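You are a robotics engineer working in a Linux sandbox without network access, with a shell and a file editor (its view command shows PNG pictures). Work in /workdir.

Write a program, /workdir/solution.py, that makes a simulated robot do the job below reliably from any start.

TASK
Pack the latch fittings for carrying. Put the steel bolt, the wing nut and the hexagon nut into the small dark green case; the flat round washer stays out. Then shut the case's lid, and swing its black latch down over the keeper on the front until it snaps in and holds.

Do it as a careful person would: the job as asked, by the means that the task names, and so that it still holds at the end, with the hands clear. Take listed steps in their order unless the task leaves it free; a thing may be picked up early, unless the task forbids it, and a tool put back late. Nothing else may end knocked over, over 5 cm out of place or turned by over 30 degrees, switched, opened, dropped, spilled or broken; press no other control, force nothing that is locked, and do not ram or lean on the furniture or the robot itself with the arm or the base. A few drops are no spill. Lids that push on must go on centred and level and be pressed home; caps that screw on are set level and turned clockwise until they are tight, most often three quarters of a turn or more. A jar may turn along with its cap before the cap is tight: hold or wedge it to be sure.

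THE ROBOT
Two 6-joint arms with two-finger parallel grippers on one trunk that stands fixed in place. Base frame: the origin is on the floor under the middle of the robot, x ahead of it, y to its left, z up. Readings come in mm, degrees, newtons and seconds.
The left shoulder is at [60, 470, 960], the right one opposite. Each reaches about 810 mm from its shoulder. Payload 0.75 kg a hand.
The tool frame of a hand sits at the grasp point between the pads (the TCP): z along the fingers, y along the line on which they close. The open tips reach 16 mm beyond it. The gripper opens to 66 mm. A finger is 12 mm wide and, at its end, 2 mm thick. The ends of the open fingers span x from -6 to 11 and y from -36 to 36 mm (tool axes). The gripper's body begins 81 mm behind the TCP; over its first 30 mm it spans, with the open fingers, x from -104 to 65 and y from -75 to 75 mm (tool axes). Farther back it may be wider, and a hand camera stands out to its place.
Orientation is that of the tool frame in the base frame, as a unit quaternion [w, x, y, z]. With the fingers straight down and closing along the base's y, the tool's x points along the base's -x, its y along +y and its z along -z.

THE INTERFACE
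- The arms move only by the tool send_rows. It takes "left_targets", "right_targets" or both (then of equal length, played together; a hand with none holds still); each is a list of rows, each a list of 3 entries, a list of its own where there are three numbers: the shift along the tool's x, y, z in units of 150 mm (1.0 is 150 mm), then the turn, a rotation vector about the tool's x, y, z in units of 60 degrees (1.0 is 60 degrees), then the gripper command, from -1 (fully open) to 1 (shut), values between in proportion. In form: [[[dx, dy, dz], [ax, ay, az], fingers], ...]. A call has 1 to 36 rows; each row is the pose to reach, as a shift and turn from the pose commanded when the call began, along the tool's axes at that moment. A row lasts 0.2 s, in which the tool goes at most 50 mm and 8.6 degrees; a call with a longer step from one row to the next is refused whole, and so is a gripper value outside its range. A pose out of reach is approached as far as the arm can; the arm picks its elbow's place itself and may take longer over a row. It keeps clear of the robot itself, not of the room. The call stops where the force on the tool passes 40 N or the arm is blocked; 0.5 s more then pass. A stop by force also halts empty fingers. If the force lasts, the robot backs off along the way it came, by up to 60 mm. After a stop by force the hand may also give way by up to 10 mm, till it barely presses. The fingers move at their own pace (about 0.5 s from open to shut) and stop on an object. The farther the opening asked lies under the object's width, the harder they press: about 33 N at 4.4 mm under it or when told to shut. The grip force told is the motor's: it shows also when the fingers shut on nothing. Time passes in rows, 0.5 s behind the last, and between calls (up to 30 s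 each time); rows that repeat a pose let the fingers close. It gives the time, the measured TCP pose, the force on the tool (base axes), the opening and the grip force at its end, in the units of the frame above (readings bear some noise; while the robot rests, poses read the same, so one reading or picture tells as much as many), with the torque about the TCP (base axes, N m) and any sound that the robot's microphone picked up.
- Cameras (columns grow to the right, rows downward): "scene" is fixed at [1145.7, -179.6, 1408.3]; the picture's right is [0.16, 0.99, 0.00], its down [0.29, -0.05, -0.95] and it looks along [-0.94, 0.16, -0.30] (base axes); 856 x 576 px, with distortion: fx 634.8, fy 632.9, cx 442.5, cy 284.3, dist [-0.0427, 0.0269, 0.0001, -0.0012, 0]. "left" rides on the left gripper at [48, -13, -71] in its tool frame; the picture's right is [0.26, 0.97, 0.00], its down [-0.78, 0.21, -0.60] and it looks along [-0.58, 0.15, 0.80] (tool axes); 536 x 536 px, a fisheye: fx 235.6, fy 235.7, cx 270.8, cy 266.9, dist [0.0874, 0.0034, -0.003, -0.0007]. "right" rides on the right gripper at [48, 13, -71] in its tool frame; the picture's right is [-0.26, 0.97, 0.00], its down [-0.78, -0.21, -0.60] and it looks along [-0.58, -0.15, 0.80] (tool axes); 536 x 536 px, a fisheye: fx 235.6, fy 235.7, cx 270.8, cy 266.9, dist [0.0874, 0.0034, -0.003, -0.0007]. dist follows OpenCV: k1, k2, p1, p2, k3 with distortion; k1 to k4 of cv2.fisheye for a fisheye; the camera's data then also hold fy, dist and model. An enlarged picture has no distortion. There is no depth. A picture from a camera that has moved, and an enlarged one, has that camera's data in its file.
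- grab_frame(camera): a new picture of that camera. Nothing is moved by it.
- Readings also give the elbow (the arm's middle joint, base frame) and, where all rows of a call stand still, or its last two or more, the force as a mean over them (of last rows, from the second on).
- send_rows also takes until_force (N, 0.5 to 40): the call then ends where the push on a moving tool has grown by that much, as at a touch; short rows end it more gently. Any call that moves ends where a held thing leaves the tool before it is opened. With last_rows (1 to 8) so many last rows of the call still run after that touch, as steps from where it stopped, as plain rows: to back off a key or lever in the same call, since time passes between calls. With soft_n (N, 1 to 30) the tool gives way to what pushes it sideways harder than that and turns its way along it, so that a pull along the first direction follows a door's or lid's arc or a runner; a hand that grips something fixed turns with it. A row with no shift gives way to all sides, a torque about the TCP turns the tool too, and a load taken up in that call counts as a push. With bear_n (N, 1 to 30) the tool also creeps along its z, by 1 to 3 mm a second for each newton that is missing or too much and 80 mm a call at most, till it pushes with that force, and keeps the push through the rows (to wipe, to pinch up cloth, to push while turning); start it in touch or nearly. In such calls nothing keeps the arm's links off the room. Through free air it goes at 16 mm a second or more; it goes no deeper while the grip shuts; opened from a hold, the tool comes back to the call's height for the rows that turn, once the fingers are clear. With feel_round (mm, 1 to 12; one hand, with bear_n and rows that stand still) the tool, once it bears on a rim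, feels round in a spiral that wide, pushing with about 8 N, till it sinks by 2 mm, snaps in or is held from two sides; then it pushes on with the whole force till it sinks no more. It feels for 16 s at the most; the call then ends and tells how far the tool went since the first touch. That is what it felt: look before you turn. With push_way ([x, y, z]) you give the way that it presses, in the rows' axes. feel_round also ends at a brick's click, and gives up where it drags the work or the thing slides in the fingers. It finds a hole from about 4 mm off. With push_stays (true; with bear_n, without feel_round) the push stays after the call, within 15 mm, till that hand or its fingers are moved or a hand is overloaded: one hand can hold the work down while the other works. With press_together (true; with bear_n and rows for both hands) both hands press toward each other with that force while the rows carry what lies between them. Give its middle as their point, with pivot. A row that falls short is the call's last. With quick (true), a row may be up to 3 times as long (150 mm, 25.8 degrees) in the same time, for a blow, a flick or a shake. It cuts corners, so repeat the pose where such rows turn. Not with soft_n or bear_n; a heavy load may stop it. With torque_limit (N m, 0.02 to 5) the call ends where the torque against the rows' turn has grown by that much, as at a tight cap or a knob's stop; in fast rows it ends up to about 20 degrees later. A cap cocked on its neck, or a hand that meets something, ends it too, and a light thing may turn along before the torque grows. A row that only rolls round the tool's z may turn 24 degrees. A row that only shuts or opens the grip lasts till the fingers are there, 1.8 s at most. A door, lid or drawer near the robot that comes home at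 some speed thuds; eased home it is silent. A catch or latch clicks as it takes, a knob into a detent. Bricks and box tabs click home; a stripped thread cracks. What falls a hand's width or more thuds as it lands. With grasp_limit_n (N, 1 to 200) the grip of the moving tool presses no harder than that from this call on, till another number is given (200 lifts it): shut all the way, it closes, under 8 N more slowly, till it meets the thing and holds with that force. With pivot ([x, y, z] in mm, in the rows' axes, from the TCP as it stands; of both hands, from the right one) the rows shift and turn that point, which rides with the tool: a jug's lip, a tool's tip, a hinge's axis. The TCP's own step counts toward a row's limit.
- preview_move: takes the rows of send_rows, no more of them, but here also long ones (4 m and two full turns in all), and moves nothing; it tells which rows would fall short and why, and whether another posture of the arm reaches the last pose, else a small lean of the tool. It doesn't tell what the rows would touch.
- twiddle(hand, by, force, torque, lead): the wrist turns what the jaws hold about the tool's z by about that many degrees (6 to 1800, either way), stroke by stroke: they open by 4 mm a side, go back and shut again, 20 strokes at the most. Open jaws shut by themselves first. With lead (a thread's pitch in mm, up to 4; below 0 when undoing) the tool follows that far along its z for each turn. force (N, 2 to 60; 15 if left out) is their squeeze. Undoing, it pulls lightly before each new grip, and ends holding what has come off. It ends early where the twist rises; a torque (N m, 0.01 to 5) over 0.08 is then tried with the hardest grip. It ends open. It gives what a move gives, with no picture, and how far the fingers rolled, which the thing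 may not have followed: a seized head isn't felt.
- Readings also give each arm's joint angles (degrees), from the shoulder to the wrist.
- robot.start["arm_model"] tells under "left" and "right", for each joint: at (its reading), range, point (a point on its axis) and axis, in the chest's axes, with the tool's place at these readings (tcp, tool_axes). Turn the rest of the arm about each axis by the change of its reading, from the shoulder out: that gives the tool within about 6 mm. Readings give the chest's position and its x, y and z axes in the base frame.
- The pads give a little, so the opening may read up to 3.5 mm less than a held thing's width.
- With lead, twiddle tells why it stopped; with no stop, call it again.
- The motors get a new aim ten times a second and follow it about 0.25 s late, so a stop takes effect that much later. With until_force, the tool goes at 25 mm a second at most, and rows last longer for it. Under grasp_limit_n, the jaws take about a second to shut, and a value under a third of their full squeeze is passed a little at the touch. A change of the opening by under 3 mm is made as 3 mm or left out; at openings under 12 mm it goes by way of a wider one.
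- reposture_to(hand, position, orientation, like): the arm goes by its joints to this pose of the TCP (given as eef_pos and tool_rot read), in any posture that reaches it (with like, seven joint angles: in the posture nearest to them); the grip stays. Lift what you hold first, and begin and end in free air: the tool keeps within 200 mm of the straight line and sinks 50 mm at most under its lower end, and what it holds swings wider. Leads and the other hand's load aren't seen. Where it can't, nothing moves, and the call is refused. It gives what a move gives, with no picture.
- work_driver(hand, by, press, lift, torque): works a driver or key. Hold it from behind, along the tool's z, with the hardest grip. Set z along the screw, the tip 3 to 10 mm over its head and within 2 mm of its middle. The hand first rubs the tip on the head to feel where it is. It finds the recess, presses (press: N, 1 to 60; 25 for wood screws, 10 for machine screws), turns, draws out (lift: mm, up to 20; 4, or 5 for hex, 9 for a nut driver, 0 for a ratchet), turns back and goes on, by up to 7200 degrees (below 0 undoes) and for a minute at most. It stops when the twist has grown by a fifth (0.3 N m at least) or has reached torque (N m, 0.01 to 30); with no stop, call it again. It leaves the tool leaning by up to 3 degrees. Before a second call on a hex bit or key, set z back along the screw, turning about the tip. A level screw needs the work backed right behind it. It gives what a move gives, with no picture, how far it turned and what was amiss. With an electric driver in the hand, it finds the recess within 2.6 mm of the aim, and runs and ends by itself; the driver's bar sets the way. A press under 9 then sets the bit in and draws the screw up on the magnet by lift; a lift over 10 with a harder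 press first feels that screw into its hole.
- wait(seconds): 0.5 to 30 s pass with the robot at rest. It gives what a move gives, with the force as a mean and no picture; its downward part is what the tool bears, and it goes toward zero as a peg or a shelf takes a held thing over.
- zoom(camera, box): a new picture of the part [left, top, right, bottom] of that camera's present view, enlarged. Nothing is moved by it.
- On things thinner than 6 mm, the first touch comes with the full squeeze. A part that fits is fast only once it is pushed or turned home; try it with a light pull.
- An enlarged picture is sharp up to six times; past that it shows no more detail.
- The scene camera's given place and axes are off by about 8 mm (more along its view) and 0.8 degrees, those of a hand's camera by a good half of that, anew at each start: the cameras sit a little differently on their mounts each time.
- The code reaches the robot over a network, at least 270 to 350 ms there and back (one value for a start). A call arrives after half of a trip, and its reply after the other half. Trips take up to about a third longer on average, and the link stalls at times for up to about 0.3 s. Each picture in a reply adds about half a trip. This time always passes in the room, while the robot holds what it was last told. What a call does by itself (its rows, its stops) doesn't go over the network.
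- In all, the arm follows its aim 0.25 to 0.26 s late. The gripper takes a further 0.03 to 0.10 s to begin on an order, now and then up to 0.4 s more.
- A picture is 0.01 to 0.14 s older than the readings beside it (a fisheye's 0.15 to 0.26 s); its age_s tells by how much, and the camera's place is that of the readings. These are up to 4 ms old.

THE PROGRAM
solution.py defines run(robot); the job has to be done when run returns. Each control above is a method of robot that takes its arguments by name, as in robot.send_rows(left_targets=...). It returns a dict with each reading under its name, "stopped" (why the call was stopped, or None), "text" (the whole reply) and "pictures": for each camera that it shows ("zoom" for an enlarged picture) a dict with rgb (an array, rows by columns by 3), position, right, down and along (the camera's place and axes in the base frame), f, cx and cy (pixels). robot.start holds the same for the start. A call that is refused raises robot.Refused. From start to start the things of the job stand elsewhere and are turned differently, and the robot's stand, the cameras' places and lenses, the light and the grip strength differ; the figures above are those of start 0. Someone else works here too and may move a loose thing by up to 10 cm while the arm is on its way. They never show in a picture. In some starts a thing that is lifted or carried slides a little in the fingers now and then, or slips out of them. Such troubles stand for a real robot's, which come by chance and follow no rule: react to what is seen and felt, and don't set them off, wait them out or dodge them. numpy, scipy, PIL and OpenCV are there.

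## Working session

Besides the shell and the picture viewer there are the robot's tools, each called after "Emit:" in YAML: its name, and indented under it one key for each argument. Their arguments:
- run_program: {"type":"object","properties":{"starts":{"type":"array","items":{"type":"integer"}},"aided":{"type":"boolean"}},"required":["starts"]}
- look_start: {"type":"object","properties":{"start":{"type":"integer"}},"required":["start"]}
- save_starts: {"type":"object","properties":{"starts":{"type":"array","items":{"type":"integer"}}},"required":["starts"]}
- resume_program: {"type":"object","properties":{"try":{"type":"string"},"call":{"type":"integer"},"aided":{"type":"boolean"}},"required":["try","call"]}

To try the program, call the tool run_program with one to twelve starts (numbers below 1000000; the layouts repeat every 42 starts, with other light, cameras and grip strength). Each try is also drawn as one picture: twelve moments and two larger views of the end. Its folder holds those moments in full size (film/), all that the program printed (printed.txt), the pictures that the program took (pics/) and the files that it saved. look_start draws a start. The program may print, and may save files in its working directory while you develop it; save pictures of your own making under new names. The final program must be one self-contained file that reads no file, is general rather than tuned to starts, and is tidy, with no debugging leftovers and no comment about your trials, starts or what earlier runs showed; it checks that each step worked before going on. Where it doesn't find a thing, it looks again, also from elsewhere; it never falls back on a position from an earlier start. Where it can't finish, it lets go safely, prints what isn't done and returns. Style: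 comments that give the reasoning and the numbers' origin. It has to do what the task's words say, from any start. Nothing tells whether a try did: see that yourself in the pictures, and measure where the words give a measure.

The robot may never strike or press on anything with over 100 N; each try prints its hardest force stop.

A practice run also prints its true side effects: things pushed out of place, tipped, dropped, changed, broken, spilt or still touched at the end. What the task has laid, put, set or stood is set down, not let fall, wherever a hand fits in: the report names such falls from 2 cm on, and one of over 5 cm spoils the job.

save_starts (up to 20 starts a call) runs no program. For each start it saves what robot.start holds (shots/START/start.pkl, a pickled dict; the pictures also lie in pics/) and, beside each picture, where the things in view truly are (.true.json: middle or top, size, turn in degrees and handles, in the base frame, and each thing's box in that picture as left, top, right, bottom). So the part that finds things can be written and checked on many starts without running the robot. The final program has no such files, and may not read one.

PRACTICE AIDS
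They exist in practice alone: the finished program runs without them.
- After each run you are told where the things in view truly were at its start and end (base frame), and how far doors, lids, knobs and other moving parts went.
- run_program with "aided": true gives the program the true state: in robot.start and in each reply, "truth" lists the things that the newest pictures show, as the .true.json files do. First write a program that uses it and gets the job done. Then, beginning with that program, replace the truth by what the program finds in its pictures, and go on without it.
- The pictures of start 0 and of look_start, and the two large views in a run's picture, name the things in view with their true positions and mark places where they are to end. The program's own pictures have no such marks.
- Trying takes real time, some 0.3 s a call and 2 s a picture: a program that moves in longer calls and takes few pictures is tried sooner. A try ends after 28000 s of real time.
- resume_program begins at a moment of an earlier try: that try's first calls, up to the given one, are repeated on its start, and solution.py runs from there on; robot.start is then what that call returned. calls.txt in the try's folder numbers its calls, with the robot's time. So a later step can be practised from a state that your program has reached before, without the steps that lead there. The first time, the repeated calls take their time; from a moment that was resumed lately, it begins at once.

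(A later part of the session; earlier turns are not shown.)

```bash
cd /workdir && cat src/f_close.py src/g_main.py
```

```text
class Closer(Packer):
    """Shuts the case and latches it."""

    @property
    def latched(self):
        return self.lid == 0 and any("click" in sound for sound in self.link.sounds)

    def shut_lid(self):
        for _ in range(5):
            sweep = min((LidSweep(hand, self.case) for hand in SHOULDER), key=lambda sweep: sweep.cost)
            note("sweep", sweep.hand, round(sweep.cost, 1), round(sweep.free), round(sweep.slack), sweep.values)
            if sweep.possible:
                self.sweep_lid(sweep)
            if self.lid == 0:
                return
        raise Unfinished("the lid would not shut")

    def sweep_lid(self, sweep):
        arm = self.use(sweep.hand)
        arm.opening = FULL_GAP
        if not self.approach(arm, sweep.pose(LID_OPEN, 70)):
            return
        before = self.case @ sweep.pose(LID_OPEN, 70)
        arm.glide(self.case @ sweep.pose(LID_OPEN))
        if not self.case_stays(arm):
            arm.glide(before)
            return
        arm.settle(self.case @ sweep.pose(LID_OPEN), 3)
        arm.set_opening(sweep.OPENING)
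        # The lid hangs on the lower finger and lands some 7 degrees early; it is eased home at 2 degrees a second.
        for angles in (np.r_[LID_OPEN - 2:21:-3, 20:13:-1.5], np.r_[13:1:-0.4, 1:-2.5:-1]):
            arm.follow([arm.aim(self.case @ sweep.pose(lid)) for lid in angles])
        arm.glide(self.case @ sweep.pose(-2, 80), 50)
        self.check_case(arm, lids=(0, LID_OPEN))       # by its weight the lid rests at one end or the other

    def latch_lid(self):
        self.link.sounds.clear()
        for _ in range(5):
            plans = [(Backing(hand, self.case), LatchPush(other, self.case))
                     for hand, other in (("left", "right"), ("right", "left"))]
            backing, push = min(plans, key=lambda plan: plan[0].cost + plan[1].cost)
            note("latch", backing.hand, [(round(p.cost, 1), round(p.free), round(p.slack)) for p in (backing, push)])
            if backing.possible and push.possible:
                self.snap(backing, push)
            if self.latched:
                return
        raise Unfinished("the latch did not click")

    def snap(self, backing, push):
        """One hand backs the case while the other swings the latch down and presses it in."""
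        backer, pusher = self.use(backing.hand), self.arms[push.hand]
        backer.opening, pusher.opening = FULL_GAP, 0
        if not self.approach(backer, backing.pose(12, 110)):
            return
        backer.glide(self.case @ backing.pose(12))
        backer.settle(self.case @ backing.pose(5), 3)
        self.use(backing.hand, push.hand)
        if self.approach(pusher, push.pose(LATCH_OPEN, 15).shifted([-50, 0, 15])):
            pusher.glide(self.case @ push.pose(LATCH_OPEN, 8))
            if self.case_stays(pusher):
                # The latch swings freely until its hook meets the keeper, at 6 degrees.
                pusher.settle(self.case @ push.pose(LATCH_OPEN, 4), 3)
                pusher.follow([pusher.aim(self.case @ push.pose(latch)) for latch in np.arange(LATCH_OPEN, 7, -4)], rest=1)
                self.latch = 0
                self.squeeze(pusher, backer)
            pusher.glide(pusher.pose.shifted(self.case.R @ [-45, 0, 10]))
        backer.glide(backer.pose.shifted(12 * self.case.R[:, 0]))
        backer.glide(backer.pose.shifted(self.case.R @ [0, 80 * backer.side, 40]))
        self.use()

    def squeeze(self, pusher, backer):
        """Presses from both sides, ever harder, until the latch clicks. A catch takes up to 25 N, and of
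        the force asked for some three quarters arrive. Once friction holds the tips, they also pull the
        latch down, and at last slide to its very edge. Both hands creep toward the pusher's side
        meanwhile, which keeps the joints' friction in a known direction and its reading low."""
        inward, aside, rows = self.case.R[:, 0], self.case.R[:, 1] * pusher.side, np.arange(44)
        forces, pulls = np.interp(rows, [3, 31], [0, 36]), np.interp(rows, [12, 31, 43], [0, 7, 18])
        shifts = np.outer(0.4 * (rows + 1), aside)
        ramps = {pusher: pusher.pressing(shifts, np.outer(forces + 2, inward) - np.outer(pulls, UP)),
                 backer: backer.pressing(shifts, np.outer(0.9 * forces, -inward - 0.2 * UP))}
        span = (backer.pose.p - pusher.pose.p) @ inward
        for done in range(0, len(forces), 4):
            closed_in = span - (backer.pose.p - pusher.pose.p) @ inward
            if self.latched or closed_in > 24:      # hands that close in so far haven't the latch between them
                break
            why = self.link.send({arm: ramp[done:done + 4] for arm, ramp in ramps.items()})
            note("  squeeze", round(forces[done + 3]), *[(self.case.into(a.pose.out(TIP)).round(), np.round(self.link.readings[a.hand + "_ft_force"])) for a in ramps], REC.state())
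            if why:
                return
        # Both let up together, or the one left pressing would shove the case away.
        slack = {arm: arm.command.twist_to(arm.pressing([np.zeros(3)], [np.zeros(3)])[0]) for arm in ramps}
        self.link.send({arm: [arm.command.nudged(share * twist) for share in eased(6)] for arm, twist in slack.items()})
        note("  released", *[(self.case.into(a.pose.out(TIP)).round(), np.round(self.link.readings[a.hand + "_ft_force"])) for a in ramps], REC.state())


def run(robot):
    job = Closer(robot)
    steps = [("finding the things", job.survey), ("packing the fittings", job.pack_all),
             ("shutting the lid", job.shut_lid), ("snapping the latch in", job.latch_lid)]
    try:
        while steps:
            steps[0][1]()
            del steps[0]
    except Exception as trouble:        # whatever the cause, the hands must still get clear
        print(f"Stopped: {trouble}. Not done: {', '.join(name for name, _ in steps)}.")
    try:
        job.use()       # a step that ends early has laid down what it held; the hands go back to their rest
    except robot.Refused as trouble:
        print(f"The hands could not go back to their rest: {trouble}")
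```

```bash
cd /workdir && cat src/e_job.py
```

```text
# ---------------------------------------------------------------------------
# The job
# ---------------------------------------------------------------------------

FITTINGS = ("bolt", "wing nut", "nut")      # the largest first, while the case has the most room


class Unfinished(Exception):
    """The job can't go on; the message says why."""


class Bench:
    """What is known about the things on the board, and the ways of looking at them."""

    def __init__(self, robot):
        self.link, self.belief = Link(robot), Belief()
        self.arms = {hand: Arm(self.link, self.belief, hand) for hand in SHOULDER}
        self.at_work = set()                        # the hands that are away from their rest
        self.fixtures = []                          # blocks beside the board, known once the case is found
        self.lid, self.latch = LID_OPEN, LATCH_OPEN
        self.loose, self.packed = {}, {}            # parts by name: on the board, and in the case's frame
        self.nearest_x = np.inf                     # the board reaches at least this near, for a part lay there

    @property
    def case(self):
        return self.belief.case

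    @property
    def case_place(self):
        return self.belief.mean[:3].copy()

    @property
    def missing(self):
        return [name for name in FITTINGS if name not in self.loose and name not in self.packed]

    def room(self, but=None):
        parts = [part.block for part in self.loose.values() if part.name != but]
        return Room(self.case, self.lid, self.latch, parts + self.fixtures)

    def use(self, *hands):
        """The first of these arms; any other goes back to its rest, out of the way."""
        for hand in sorted(self.at_work - set(hands)):
            self.arms[hand].travel(self.arms[hand].home, self.room())
        self.at_work = set(hands)
        return self.arms[hands[0]] if hands else None

    def see_case(self, arm, sight=None, lids=()):
        """Corrects the belief from a picture, and tells whether the case was made out in it. It is
        sought where it should be, then a little beside that and, from far enough off, anywhere, since
        someone may have moved it. Of the angles in `lids`, the one that fits best is taken as the lid's."""
        sight = sight or arm.look()
        self.belief.loosen_case(1, 0.5)
        H = self.belief.selector(arm.hand, arm.reading)
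        stages = [(0, 0, 12), (25, 8, 30)] if self.fixtures else []        # mm, degrees, the most surprise
        if sight.camera().p[2] > BOARD_Z + 300:
            stages.append((100, 20, 40))
        for moved, turned, most_surprise in stages:
            covariance = H @ self.belief.covariance @ H.T + np.diag(np.r_[np.zeros(6), moved, moved, turned] ** 2)
            fits = {lid: fit_case(sight, lid, H @ self.belief.mean, covariance, search=moved > 50)
                    for lid in lids or [self.lid]}
            lid, fit = max(fits.items(), key=lambda entry: entry[1].found * entry[1].share if entry[1] else 0)
            note("case", arm.hand, moved, [(k, f.found, f.seen) for k, f in fits.items() if f], fit and fit.found and (round(fit.surprise), fit.params - H @ self.belief.mean))
            # A right fit finds over 60 % of the outline in the picture, a wrong one under 45 %.
            if fit and fit.found >= 60 and fit.share > 0.55 and fit.surprise < most_surprise:
                self.belief.loosen_case(moved, turned)
                self.belief.absorb(H, fit.params, fit.covariance)
                sight.error, sight.covariance, self.lid = fit.params[:6], fit.covariance[:6, :6], lid
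                self.fixtures = self.fixtures or [(Pose(self.case.p, np.eye(3)), BENCH_TOOLS)]
                return True
        return False

    def find_case(self, arm, lids=()):
        """Seeks the case from high up, turning the hand if it doesn't show."""
        for swing in (0, -30, 30):
            arm.travel(overview(arm.hand, swing), self.room())
            if self.see_case(arm, lids=lids):
                return True
        return False

    def check_case(self, arm, lids=()):
        """A look at the case from where the hand is, else from a little farther off, else from high up."""
        if self.see_case(arm, lids=lids):
            return
        arm.travel(drawn_back(arm.hand, arm.pose, 80), self.room())
        if not self.see_case(arm, lids=lids) and not self.find_case(arm, lids):
            raise Unfinished("the case is no longer to be seen")

    def case_stays(self, arm):
        """A last look before touching the case: whether it still stands where it was."""
        believed = self.case_place
        return self.see_case(arm) and np.linalg.norm(self.case_place - believed) < 10

    def approach(self, arm, pose):
        """Brings a hand to a pose in the case's frame and checks the case's place from there. False if
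        the hand has lost its load, or the case has been moved so that what was planned no longer holds."""
        planned = self.case_place
        arm.travel(self.case @ pose, self.room())
        if arm.dropped:
            return False
        self.check_case(arm)
        if np.linalg.norm(self.case_place - planned) > 20:
            return False
        if np.linalg.norm(arm.pose.p - self.case.out(pose.p)) > 30:
            arm.travel(self.case @ pose, self.room())
        return not arm.dropped and np.linalg.norm(arm.pose.p - self.case.out(pose.p)) < 30

    def seat_camera(self, arm):
        """Learns how the camera sits on the hand, with the fingertips before the board beside the case."""
        fits = []
        for ahead, aside in ((-60, 230), (0, 190), (50, 240)):
            x, y = self.case.p[:2]
            spot = np.array([min(x, 400) + ahead, np.clip(y + arm.side * aside, -380, 310), BOARD_Z])
            R = pointing(bearing(arm.hand, spot), 15)
            arm.travel(at_tip(spot - 100 * R @ unit(TIP - arm.mount.p), R), self.room())
            sight = arm.look()
            fits.append(fit_mount(sight.picture, arm.mount, arm.gap))
            note("mount", arm.hand, fits[-1].params, fits[-1].found, fits[-1].seen)
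            if fits[-1].share > 0.9:
                break
        best = max(fits, key=lambda fit: fit.found)
        if best.share > 0.7:
            arm.mount = arm.mount.nudged(best.params)
            self.belief.loosen_arm(arm.hand, 2)     # what was learnt so far took the camera's error for the arm's
        self.see_case(arm, arm.sight(sight.picture))

    def examine(self, arm, spot, expected=None):
        """Enlarges a spot of the board and notes the fittings there. Of two sightings of one fitting the
        more exact one holds; if they are far apart, the surer one."""
        found = recognise(arm.zoom([*spot[:2], BOARD_Z + 5], 62), spot[:2], 28, expected)
        note("examine", arm.hand, spot[:2], [(part.name, part.shape.toppled, round(part.score, 1), part.place, round(part.doubt)) for part in found])
        for part in found:
            earlier = self.loose.setdefault(part.name, part)
            same = np.linalg.norm((part.place - earlier.place)[:2]) < 90
            if part.doubt < earlier.doubt if same else part.score > earlier.score:
                self.loose[part.name] = part
            self.nearest_x = min(self.nearest_x, part.place[0] + 2 * part.doubt)
        return found

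    def scan(self, arm, sight, most=7):
        """Examines the marks on the board that a wide picture shows, until all parts are known beyond doubt."""
        known = []
        for spot in BoardMap(sight, self.case, self.lid).marks():
            doubtful = any(part.score < Match.SURE + 0.7 for part in self.loose.values())
            if most == 0 or not (self.missing or doubtful or "washer" not in self.loose):
                break
            if all(part.distance(spot) > 15 for part in known + list(self.loose.values())):
                known += self.examine(arm, spot)
                most -= 1

    def view_of(self, points):
        """The better hand's viewpoint for some points in the case's frame."""
        views = [Viewpoint(hand, arm.mount, self.case.out(points), self.room()) for hand, arm in self.arms.items()]
        return min(views, key=lambda view: view.cost)

    def lookouts(self, thorough):
        """Hands and poses to search from: the overviews, then views of what the case hides."""
        for hand in SHOULDER:
            yield hand, overview(hand)
        if thorough:
            for x, y in ((115, 0), (0, 115), (0, -115), (-110, 0), (170, 130), (170, -130), (230, 0)):
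                if (view := self.view_of([[x, y, 5]])).possible:
                    yield view.hand, view.pose
            for hand in SHOULDER:
                for swing in (-35, 35):
                    yield hand, overview(hand, swing)

    def look_from(self, hand, pose):
        arm = self.use(hand)
        arm.opening = FULL_GAP
        arm.travel(pose, self.room())
        sight = arm.look()
        self.see_case(arm, sight)
        return arm, sight

    def search(self, thorough):
        """Looks over the board until no fitting is missing."""
        lookouts = self.lookouts(thorough)
        while self.missing and (lookout := next(lookouts, None)):
            self.scan(*self.look_from(*lookout))

    def look_inside(self):
        """The fittings that show on the case's floor, by name and in the case's frame."""
        view = self.view_of(grid([-25, 35], [-40, 40], [6]))
        if not view.possible:
            return {}
        arm, _ = self.look_from(view.hand, view.pose)
        found = recognise(arm.zoom(self.case.out([5, 0, 5]), 80), self.case.p[:2], 55, on_board=False)
        places = [self.case.inverse() @ part.frame for part in found]
        note("inside", [(part.name, part.shape.toppled, round(part.score, 1), place.p[:2]) for part, place in zip(found, places)])
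        return {part.name: Part(part.shape, [*place.p[:2], yaw_of(place.R)]) for part, place in zip(found, places)
                if part.name in FITTINGS and block_distance(place.p, CAVITY) < 0}

    def survey(self):
        """The first look round, in which each hand also learns its camera's seat."""
        if not any(self.find_case(self.use(hand)) for hand in ("right", "left")):
            raise Unfinished("the case was not found")
        for hand in ("right", "left"):
            self.scan(*self.look_from(hand, overview(hand)))
            self.seat_camera(self.arms[hand])
        self.search(thorough=True)


class Packer(Bench):
    """Puts the fittings into the case."""

    def __init__(self, robot):
        super().__init__(robot)
        self.slid = np.zeros(3)     # how far the hands have moved the case from where it stood
        self.slipped = set()        # the fittings that fell from the fingers over the case and weren't seen since

    def pack_all(self):
        """Packs what lies on the board and checks the result, until that check turns up nothing more."""
        try:
            for _ in range(3):
                self.pack_loose()
                self.take_stock()
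                if self.loose.keys().isdisjoint(FITTINGS):
                    break
        finally:
            self.restore_case()
        if outside := [name for name in FITTINGS if name not in self.packed]:
            raise Unfinished("these are not in the case: " + ", ".join(outside))
        for name in sorted(self.slipped):
            print(f"The {name} slipped out over the case and wasn't seen again. It may not be inside.")

    def pack_loose(self):
        """Up to five attempts at each fitting that isn't known to be in the case."""
        for name in FITTINGS:
            for _ in range(5):
                if name in self.missing:
                    self.search(thorough=True)
                if name not in self.loose:
                    break
                self.pack(name)

    def take_stock(self):
        """Checks the case's contents. A fitting that was let go inside but doesn't show may lie against
        another; it counts as packed unless it turns up on the board."""
        released, self.packed = self.packed, self.look_inside()
        self.slipped -= self.packed.keys()
        self.search(thorough=bool(self.slipped))
        self.packed = {**released, **self.packed}

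    def pack(self, name):
        """One attempt. What it changes is noted in `loose` and `packed`."""
        grasp = self.choose_grasp(name)
        grasp = grasp and self.pick(grasp)
        if grasp:
            arm = self.arms[grasp.hand]
            try:
                self.set_down(arm, grasp)
            finally:
                if len(arm.load):
                    self.give_up(arm, grasp)

    def choose_grasp(self, name):
        """The easier hand's grasp. Where neither hand can well both take the part and reach into the
        case, or the part lies under the open lid, the case is slid to a better place first."""
        for may_slide in (True, False):
            grasps = [Grasp(hand, self.loose[name], self.room(but=name)).choose() for hand in SHOULDER]
            cost, grasp = min(((g.cost + stretch_cost(g.hand, self.case), g) for g in grasps), key=lambda entry: entry[0])
            note("grasp", name, grasp.hand, round(cost, 1), grasp.values, round(grasp.free), round(grasp.slack))
            if not may_slide or cost < 4.2:
                break
            # The case stays on the board if it comes 45 mm nearer than it stood, or as near as a part lay.
            least_x = min(self.case_place[0] - self.slid[0] - 45, self.nearest_x + 10)
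            slides = [Slide(g, self.case_place, list(self.loose.values()), least_x) for g in grasps if g.free > 0]
            slide = min(slides, key=lambda slide: slide.cost, default=None)
            if not slide or slide.cost > cost - 1:
                break
            if not self.slide(slide.place - self.case_place):
                return None
        return grasp if grasp.possible else None

    def slide(self, change):
        """Slides the open case by its side wall. Tells whether it got hold of it."""
        arm = self.use(slide_cost(self.case_place, self.case_place + change, self.loose.values())[1])
        grip = wall_grip(arm.hand)
        above = grip.shifted(-55 * grip.R[:, 2])
        arm.opening = WALL_OPENING
        if not self.approach(arm, above):
            return False
        start = self.case_place
        arm.settle(self.case @ above)
        arm.glide(self.case @ grip)
        arm.set_opening(0, grasp_limit_n=15)        # ample for the light case, and kind to its plastic
        note("wall", arm.gap, change, (arm.pose.p - self.case.out(grip.p)))
        held = arm.gap > 1.5 and np.linalg.norm(arm.pose.p - self.case.out(grip.p)) < 15
        if held:
            steps = int(np.linalg.norm(change * [1, 1, 2]) / 7) + 3
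            arm.follow([arm.aim(Pose.on_board(start + share * change) @ grip) for share in eased(steps)], rest=1)
            dragged = arm.pose @ grip.inverse()
            self.belief.mean[:3] = [*dragged.p[:2], yaw_of(dragged.R)]
            self.slid += self.case_place - start
        self.belief.loosen_case(6, 4)
        arm.set_opening(WALL_OPENING, grasp_limit_n=200)
        arm.glide(self.case @ above)
        believed = self.case_place
        self.check_case(arm)
        if held and np.linalg.norm(self.case_place - believed) < 30:      # more would be someone else's doing
            self.slid += self.case_place - believed
        note("slid", self.slid)
        return held

    def restore_case(self):
        """Slides the case back to about where it stood."""
        for _ in range(3):
            if np.linalg.norm(self.slid * [1, 1, 1.5]) < 24:
                return
            start, parts = self.case_place, self.loose.values()

            def cost(off):
                return slide_cost(start, start - self.slid + off, parts)[0] + (np.linalg.norm(off * [1, 1, 2]) / 28) ** 4

            self.slide(cheapest(cost, [(-22, 22), (-22, 22), (-8, 8)], tries=60) - self.slid)

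    def look_for(self, arm, part):
        """A close look at a part, where it should be and then round there. None if it is gone."""
        del self.loose[part.name]
        for match in self.examine(arm, part.place, part.shape):
            if match.name == part.name:
                H = self.belief.selector(arm.hand, arm.reading)[:6]
                self.belief.absorb(H, match.fit.params[:6], match.fit.covariance[:6, :6])
                return match
        self.scan(arm, arm.look(), most=4)
        return self.loose.get(part.name)

    def pick(self, grasp):
        """Takes a part from the board. Gives the grasp as it was made, or None."""
        arm, name = self.use(grasp.hand), grasp.part.name
        for _ in range(4):
            arm.opening = grasp.opening
            arm.travel(grasp.before, self.room())
            part = self.look_for(arm, grasp.part)
            if not part or np.linalg.norm(part.place[:2] - grasp.part.place[:2]) > 40:
                return None
            grasp = Grasp(arm.hand, part, self.room(but=name)).choose(grasp)
            if not grasp.possible:
                return None
            if np.linalg.norm(arm.pose.twist_to(grasp.before) * [1, 1, 1, 2, 2, 2]) < 25:
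                break
        else:
            return None
        arm.opening = grasp.opening
        arm.settle(grasp.before)
        self.touch_down(arm, grasp.pose)
        if abs(grasp.pose.R[2, 1]) > 0.08:      # on a slope the lower fingertip rises as it closes
            arm.set_opening(part.shape.width + 7)
            self.touch_down(arm, arm.pose)
        arm.set_opening(0)
        note("gripped", name, arm.gap)
        if not 0.45 * part.shape.width < arm.gap < 20:      # all three are narrower than the washer
            arm.set_opening(grasp.opening)
            arm.glide(grasp.before)
            return None
        del self.loose[name]
        self.packed.pop(name, None)
        self.slipped.discard(name)
        arm.load = grasp.held.out(part.shape.points)
        arm.glide(grasp.before)
        return grasp

    @staticmethod
    def touch_down(arm, pose):
        """Lowers the fingertips until the board stops them, then lets up until they press with a few newtons."""
        for depth in (5, 10, 15):
            arm.glide(pose.shifted(-depth * UP), 45)
            note("  touch", depth, pose.R.T @ (arm.pose.p - pose.p), (arm.pose.p - pose.p)[2].round(1))
            if arm.pose.p[2] > pose.p[2] - depth + 3:
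                break
        arm.play(arm.pressing([np.zeros(3)], [-3 * UP]))

    def set_down(self, arm, grasp):
        """Sets the held part down on the case's floor, if it can."""
        for _ in range(3):
            if arm.dropped:
                return
            placing = Placing(grasp, self.room(), list(self.packed.values()), len(self.packed) < len(FITTINGS) - 1)
            note("placing", round(placing.cost, 1), np.array([placing.free, placing.slack, placing.fall, placing.apart]), placing.rest.place)
            if not placing.possible:
                return
            if not self.approach(arm, placing.entry):
                continue
            entry, pose = self.case @ placing.entry, self.case @ placing.pose
            arm.settle(entry)
            arm.glide(pose)
            arm.settle(pose, 3)
            note("  down", arm.pose.p - pose.p, arm.gap)
            # A hand that something has stopped higher up would let the part fall too far.
            if arm.dropped or arm.pose.p[2] - pose.p[2] + placing.fall < 42:
                arm.set_opening(max(placing.opening, arm.gap + 8))
                self.packed[grasp.part.name] = placing.rest
                note("packed", grasp.part.name)
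            arm.glide(entry)
            if not len(arm.load):
                return

    def give_up(self, arm, grasp):
        """Lays a part back where it was taken. If it has slipped out, looks round for it instead."""
        if not arm.dropped:
            arm.travel(grasp.before, self.room())
        if arm.dropped:
            under = self.case.into(arm.pose.out(TIP))
            note("DROPPED", grasp.part.name, under)
            if block_distance(under, CAVITY) < 40:      # the hand stops a little beyond where it fell
                self.packed[grasp.part.name] = Part(grasp.part.shape, [*np.clip(under[:2], -40, 40), 0])
                self.slipped.add(grasp.part.name)
            arm.set_opening(grasp.opening)
            self.scan(arm, arm.look(), most=3)
        else:
            self.touch_down(arm, grasp.pose)
            self.loose[grasp.part.name] = grasp.part
            arm.set_opening(grasp.opening)
            arm.glide(grasp.before)
```

```bash
cd /workdir && cat src/d_robot.py src/c_y_close.py
```

```text
# ---------------------------------------------------------------------------
# The robot: what is believed about its errors, and how its arms are moved
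# ---------------------------------------------------------------------------

class Belief:
    """A Kalman filter for the case's place and for the error in each arm's readings.

    An arm's error is taken as fixed offsets of its joints plus a remainder at the tool, which drifts
    as the arm moves. State: the case (x, y, yaw), then per arm 6 offsets and 6 for the remainder.
    """
    FIRST = {"left": 3, "right": 15}

    def __init__(self):
        arm = [0.7, 1.2, 1.2, 2, 2, 3] + [4, 4, 4, 0.6, 0.6, 0.6]      # gives the stated 2 to 6 degrees
        self.mean = np.r_[450.0, 0, 0, np.zeros(24)]
        self.covariance = np.diag(np.r_[300, 300, 30, arm, arm] ** 2.0)

    @property
    def case(self):
        return Pose.on_board(self.mean[:3])

    def selector(self, hand, reading):
        """The map from the state to this reading's error (6) and the case's place (3)."""
        first, H = self.FIRST[hand], np.zeros((9, len(self.mean)))
        H[:6, first:first + 6] = joint_jacobian(hand, inverse(hand, reading)[0])
        H[:6, first + 6:first + 12] = np.eye(6)
        H[6:, :3] = np.eye(3)
        return H

    def error(self, hand, reading):
        return self.selector(hand, reading)[:6] @ self.mean

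    def loosen_arm(self, hand, share):
        # Between looks 250 mm apart the remainder changes by about 3 mm and half a degree: that is a share of 1.
        index = self.FIRST[hand] + 6 + np.arange(6)
        self.covariance[index, index] += share * np.array([3, 3, 3, 0.5, 0.5, 0.5]) ** 2

    def loosen_case(self, shift, yaw):
        self.covariance[[0, 1, 2], [0, 1, 2]] += np.array([shift, shift, yaw], float) ** 2

    def absorb(self, H, mean, covariance):
        """Takes over a fit that began from this belief's prior for H @ state."""
        prior = H @ self.covariance @ H.T
        gain = self.covariance @ H.T @ np.linalg.inv(prior)
        self.mean = self.mean + gain @ (mean - H @ self.mean)
        self.covariance = self.covariance - gain @ (prior - covariance) @ gain.T
        self.covariance = (self.covariance + self.covariance.T) / 2


class Link:
    """The connection to the robot; it keeps the newest readings and the sounds heard so far."""

    def __init__(self, robot):
        self.robot, self.readings, self.sounds = robot, robot.start, []

    def send(self, commands, **options):
        """One call that plays commanded poses, given by arm. Tells why it ended early, or None."""
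        rows = {arm.hand + "_targets": [arm.row(pose) for pose in poses] for arm, poses in commands.items()}
        self.readings = self.robot.send_rows(**rows, **options)
        if self.readings.get("heard"):
            self.sounds.append(str(self.readings["heard"]))
        why = self.readings["stopped"] or ("out of reach" if "out of reach" in self.readings["text"] else None)
        for arm, poses in commands.items():     # after a stop the robot holds about where it has got to
            arm.command, arm.command_known = (arm.reading, False) if why else (poses[-1], arm.command_known)
        return why


def dead_band(q):
    """The least and most by which the joints' commands can lead them (degrees) before they slip.
    Measured in free air; the shoulder's band is widest, and grows with the weight that it holds out."""
    out = 306 * np.sin(np.radians(q[1] + 11.3)) + 300 * np.sin(np.radians(q[1] + q[2]))
    return (np.array([-0.15, -0.2 - 0.0038 * out, -0.3, -0.15, -0.45, -0.1]),
            np.array([0.15, 1.05 - 0.0025 * out, 0.4, 0.15, 0.1, 0.1]))


class Arm:
    """One arm. Poses given to it are true poses; it allows for the believed error of its readings
    and for the friction in its soft joints. Moves return why they ended early, or None."""
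    JOINT_ENDS = np.array([[-170, -100, 27, -172, -100, -173], [170, 68, 175, 172, 125, 173]])
    STIFFNESS = np.array([2.8, 2.8, 4, 1.5, 2, 1])      # N m for each degree by which a command leads its joint

    def __init__(self, link, belief, hand):
        self.link, self.belief, self.hand = link, belief, hand
        self.side = 1 if hand == "left" else -1
        self.command = self.home = self.last_look = self.reading
        self.command_known, self.lead = True, np.zeros(6)       # lead: of the joints' commands over the joints
        self.lens = Picture(link.robot.start["pictures"][hand])
        self.mount = self.reading.inverse() @ self.lens.told
        self.opening, self.load = FULL_GAP, np.zeros((0, 3))      # load: the points of a held part, in the tool's frame

    @property
    def reading(self):
        w, x, y, z = self.link.readings[self.hand + "_tool_rot"]
        return Pose(self.link.readings[self.hand + "_eef_pos"], Rotation.from_quat([x, y, z, w]).as_matrix())

    @property
    def pose(self):
        return self.reading.nudged(self.belief.error(self.hand, self.reading))

    @property
    def gap(self):
        return self.link.readings[self.hand + "_finger_gap"]

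    @property
    def dropped(self):
        """Whether the part that the hand should hold has slipped out. Empty fingers read 0; a wing nut
        that has turned in them and hangs by a wing still reads about 2 mm."""
        return len(self.load) > 0 and self.gap < 0.7

    def angles(self, pose):
        return inverse(self.hand, pose)[0]

    def aim(self, pose):
        """The reading at which the tool truly has this pose."""
        aim = pose
        for _ in range(2):
            aim = pose.nudged(-self.belief.error(self.hand, aim))
        return aim

    def row(self, command):
        step = self.command.inverse() @ command
        return [(step.p / 150).tolist(), (turn_between(np.eye(3), step.R) / 60).tolist(), 1 - 2 * self.opening / FULL_GAP]

    def play(self, commands, **options):
        """Sends commanded poses as rows, split to stay within 50 mm and 8.6 degrees a row and 36 rows a call."""
        queue = []
        for start, end in zip([self.command] + commands, commands):
            twist = start.twist_to(end)
            parts = int(max(np.linalg.norm(twist[:3]) / 47, np.linalg.norm(twist[3:]) / 8)) + 1
            queue += [start.nudged(twist * (i + 1) / parts) for i in range(parts)]
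        while queue:
            # A rotation vector folds over at half a turn, so a call ends before that.
            near = [np.linalg.norm(turn_between(self.command.R, pose.R)) < 150 for pose in queue[:36]]
            count = near.index(False) if False in near else len(near)
            if why := self.link.send({self: queue[:count]}, **options):
                return why
            queue = queue[count:]
        return None

    def follow(self, aims, rest=0, **options):
        """Leads the readings through these poses: where a joint turns back, its command is taken
        briskly across the dead band. A lead found beyond the band is kept for a short way."""
        last = self.angles(self.reading)
        lead = self.angles(self.command) - last
        excess = lead - np.clip(lead, *dead_band(last))
        commands = []
        for q in map(self.angles, aims):
            excess *= np.exp(-np.abs(q - last) / 10)
            low, high = dead_band(q)
            lead = np.clip(lead + 8 * (q - last), low + np.minimum(excess, 0), high + np.maximum(excess, 0))
            commands.append(forward(self.hand, np.clip(q + lead, *self.JOINT_ENDS))[0])
            last = q
        self.lead = lead
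        return self.play(commands + commands[-1:] * rest, **options)

    def glide(self, pose, speed=60, rest=1, **options):
        """A straight move with a soft start and end; `speed` is its mean in mm/s."""
        start = self.reading
        twist = start.twist_to(self.aim(pose))
        count = int(np.ceil(max(np.linalg.norm(twist[:3]) / (0.2 * speed), np.linalg.norm(twist[3:]) / 4, 1)))
        return self.follow([start.nudged(share * twist) for share in eased(count)], rest, **options)

    def settle(self, pose, tolerance=2.0):
        """Takes up what the joints have trailed."""
        for _ in range(3):
            if np.linalg.norm(self.pose.out(TIP) - pose.out(TIP)) < tolerance or self.glide(pose):
                break

    def travel(self, goal, room, stride=42):
        """A move through free air round what stands on the board."""
        for _ in range(3):      # with the arm stretched, friction alone can read as a force that stops it
            points = np.concatenate([hand_points(self.gap), hand_points(self.opening), self.load])
            stations = route(self.hand, self.pose, goal, points, room)
            why = self.follow(joint_path(self.hand, [self.reading] + [self.aim(pose) for pose in stations[1:]], stride), 1)
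            if not why or self.dropped:
                break
        if not why and not self.command_known:      # after a free move the joints trail by what the model says
            self.command, self.command_known = forward(self.hand, self.angles(self.reading) + self.lead)[0], True
        return why

    def pressing(self, shifts, forces):
        """Commands that carry the tool by these shifts while its joints, as springs, press with these forces."""
        start, commands = self.reading, []
        last = self.angles(start)
        lead = np.clip(self.angles(self.command) - last, *dead_band(last))
        for shift, force in zip(shifts, forces):
            q = self.angles(start.shifted(shift))
            lead = np.clip(lead + 8 * (q - last), *dead_band(q))
            torques = np.degrees(joint_jacobian(self.hand, q)[:3]).T @ force / 1000
            commands.append(forward(self.hand, q + lead + torques / self.STIFFNESS)[0])
            last = q
        return commands

    def set_opening(self, opening, **options):
        self.opening, self.load = float(np.clip(opening, 0, FULL_GAP)), np.zeros((0, 3))
        for _ in range(2):      # a stop by force halts the fingers too
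            if not self.play([self.command] * 3, **options):
                break

    def sight(self, picture):
        moved = np.linalg.norm(self.last_look.twist_to(self.reading) * [1, 1, 1, 3, 3, 3])
        self.belief.loosen_arm(self.hand, min(1.0, 0.02 + moved / 250))
        self.last_look = self.reading
        H = self.belief.selector(self.hand, self.reading)[:6]
        return Sight(picture, self.reading, self.mount, self.gap, H @ self.belief.mean, H @ self.belief.covariance @ H.T)

    def look(self):
        return self.sight(Picture(self.link.robot.grab_frame(camera=self.hand)["pictures"][self.hand]))

    def zoom(self, point, radius):
        """An enlarged picture of what lies within `radius` mm of a point."""
        seen = (self.pose @ self.mount).into(point)
        half = int(np.clip(radius * self.lens.focal[0] / np.linalg.norm(seen), 45, 200))    # 45 px is the sixfold limit
        left, top = np.clip(self.lens.pixels(seen) - half, 0, self.lens.size - 2 * half).astype(int).tolist()
        reply = self.link.robot.zoom(camera=self.hand, box=[left, top, left + 2 * half, top + 2 * half])
        return self.sight(Picture(reply["pictures"]["zoom"]))


class LidSweep:
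    """How a hand shuts the lid. The open latch stands out from the lid like a handle: the fingers come
    from the side, lie above and under it and ride with it, so that the lid can't fall."""
    OPENING = 42.0

    def __init__(self, hand, case):
        self.hand, self.side, self.case = hand, np.sign(SHOULDER[hand][1]), case
        self.points = hand_points(self.OPENING)
        self.rooms = {lid: Room(case, lid, None) for lid in (LID_OPEN, 70, 35, -4)}
        square = np.array([20.0, 10, -15, 15])
        self.cost = self.arrange(cheapest(self.arrange, [(10, 70), (0, 35), (-35, 0), (0, 38)], [square], tries=100))
        self.possible = self.free > 5 and self.slack > 3

    def pose(self, lid, back=0.0):
        """The tool's pose in the case's frame at an angle of the lid, `back` mm withdrawn."""
        toward_hinge, toward_top = (np.interp(lid, [0, LID_OPEN], pair) for pair in self.values.reshape(2, 2))
        R = turn([0, 0, self.side * toward_hinge]) @ turn([-self.side * (90 + toward_top), 0, 0]) @ DOWN
        return lid_frame(lid) @ at_tip([-93, 0, 84] + (6 - back) * R[:, 2], R)

    def arrange(self, values):
        self.values = values
        way = [(LID_OPEN, 60), *((lid, 0) for lid in np.linspace(LID_OPEN, -4, 12)), (0, 30), (0, 60)]
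        self.free = min(freedom(self.hand, self.case @ self.pose(lid, back)) for lid, back in way)
        self.slack = min(room.slack(self.case @ self.pose(lid), self.points) for lid, room in self.rooms.items())
        return burden(self.free, self.slack, 14) + 0.5 * np.sum((values / [70, 35, 45, 35]) ** 2)


class LatchPush:
    """How a hand's shut fingertips swing the latch down and press on it from the front."""

    def __init__(self, hand, case):
        self.hand, self.side, self.case, self.room = hand, np.sign(SHOULDER[hand][1]), case, Room(case, 0, None)
        self.points = hand_points(0)
        self.cost = self.arrange(cheapest(self.arrange, [(-60, 60), (45, 75), (-30, 30)], tries=100))
        self.possible = self.free > 5 and self.slack > 0

    def pose(self, latch, off=0.0):
        """The pose in the case's frame, `off` mm before the latch's face. The tips begin well up the
        latch, where they can't miss it, and end near its lower edge, where they have the most leverage.
        They keep 6 mm beyond its middle, since they creep toward their own side while they press."""
        frame = latch_frame(0, latch)
        lead = ((FINGERTIP - TIP) @ self.R.T @ frame.R[:, 0]).max()
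        return at_tip(frame.out([-71 - lead - off, -6 * self.side, np.interp(latch, [0, LATCH_OPEN], [48, 57])]), self.R)

    def arrange(self, values):
        azimuth, tilt, roll = values
        self.R = pointing(azimuth, tilt, roll)
        poses = [self.case @ self.pose(latch, off) for latch, off in ((LATCH_OPEN, 25), (0, 0), (0, -35), (0, 45))]
        self.free = min(freedom(self.hand, pose) for pose in poses)
        self.slack = self.room.slack(poses[1], self.points)
        return burden(self.free, self.slack, 8) + (azimuth / 50) ** 2 + ((tilt - 62) / 25) ** 2 + (roll / 60) ** 2


class Backing:
    """How a hand backs the case, which is too light to stay put while its latch is pressed in. The hand
    comes from the side, wide open for the sake of reach, and lays its farther fingertip behind the back
    wall, under the hinge and in line with the latch."""

    def __init__(self, hand, case):
        self.hand, self.side, self.case, self.room = hand, np.sign(SHOULDER[hand][1]), case, Room(case, 0, 0)
        self.points = hand_points(FULL_GAP)
        self.cost = self.arrange(cheapest(self.arrange, [(-10, 45), (45, 92), (30, 110), (0, 30), (45, 64)], tries=200))
        self.possible = self.free > 5 and self.slack > 2

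    def pose(self, off, back=0.0):
        """The pose in the case's frame, `off` mm behind the wall and `back` mm withdrawn."""
        return self.touch.shifted([off, 0, 0] - back * self.touch.R[:, 2] * [0, 1, 1])

    def arrange(self, values):
        hook, tilt, roll, aside, height = values
        R = pointing(-self.side * (90 + hook), tilt, -self.side * roll)
        finger = np.sign(R[0, 1]) * FULL_GAP / 2
        lead = ((FINGERTIP - TIP) @ R[0]).max()
        self.touch = at_tip([64 + lead, self.side * aside, height] - finger * R[:, 1], R)
        self.free = min(freedom(self.hand, self.case @ self.pose(off, back)) for off, back in ((6, -10), (10, 60)))
        self.slack = self.room.slack(self.case @ self.pose(8), self.points)
        return burden(self.free, self.slack, 7) + (aside / 18) ** 2 + ((height - 52) / 14) ** 2
```

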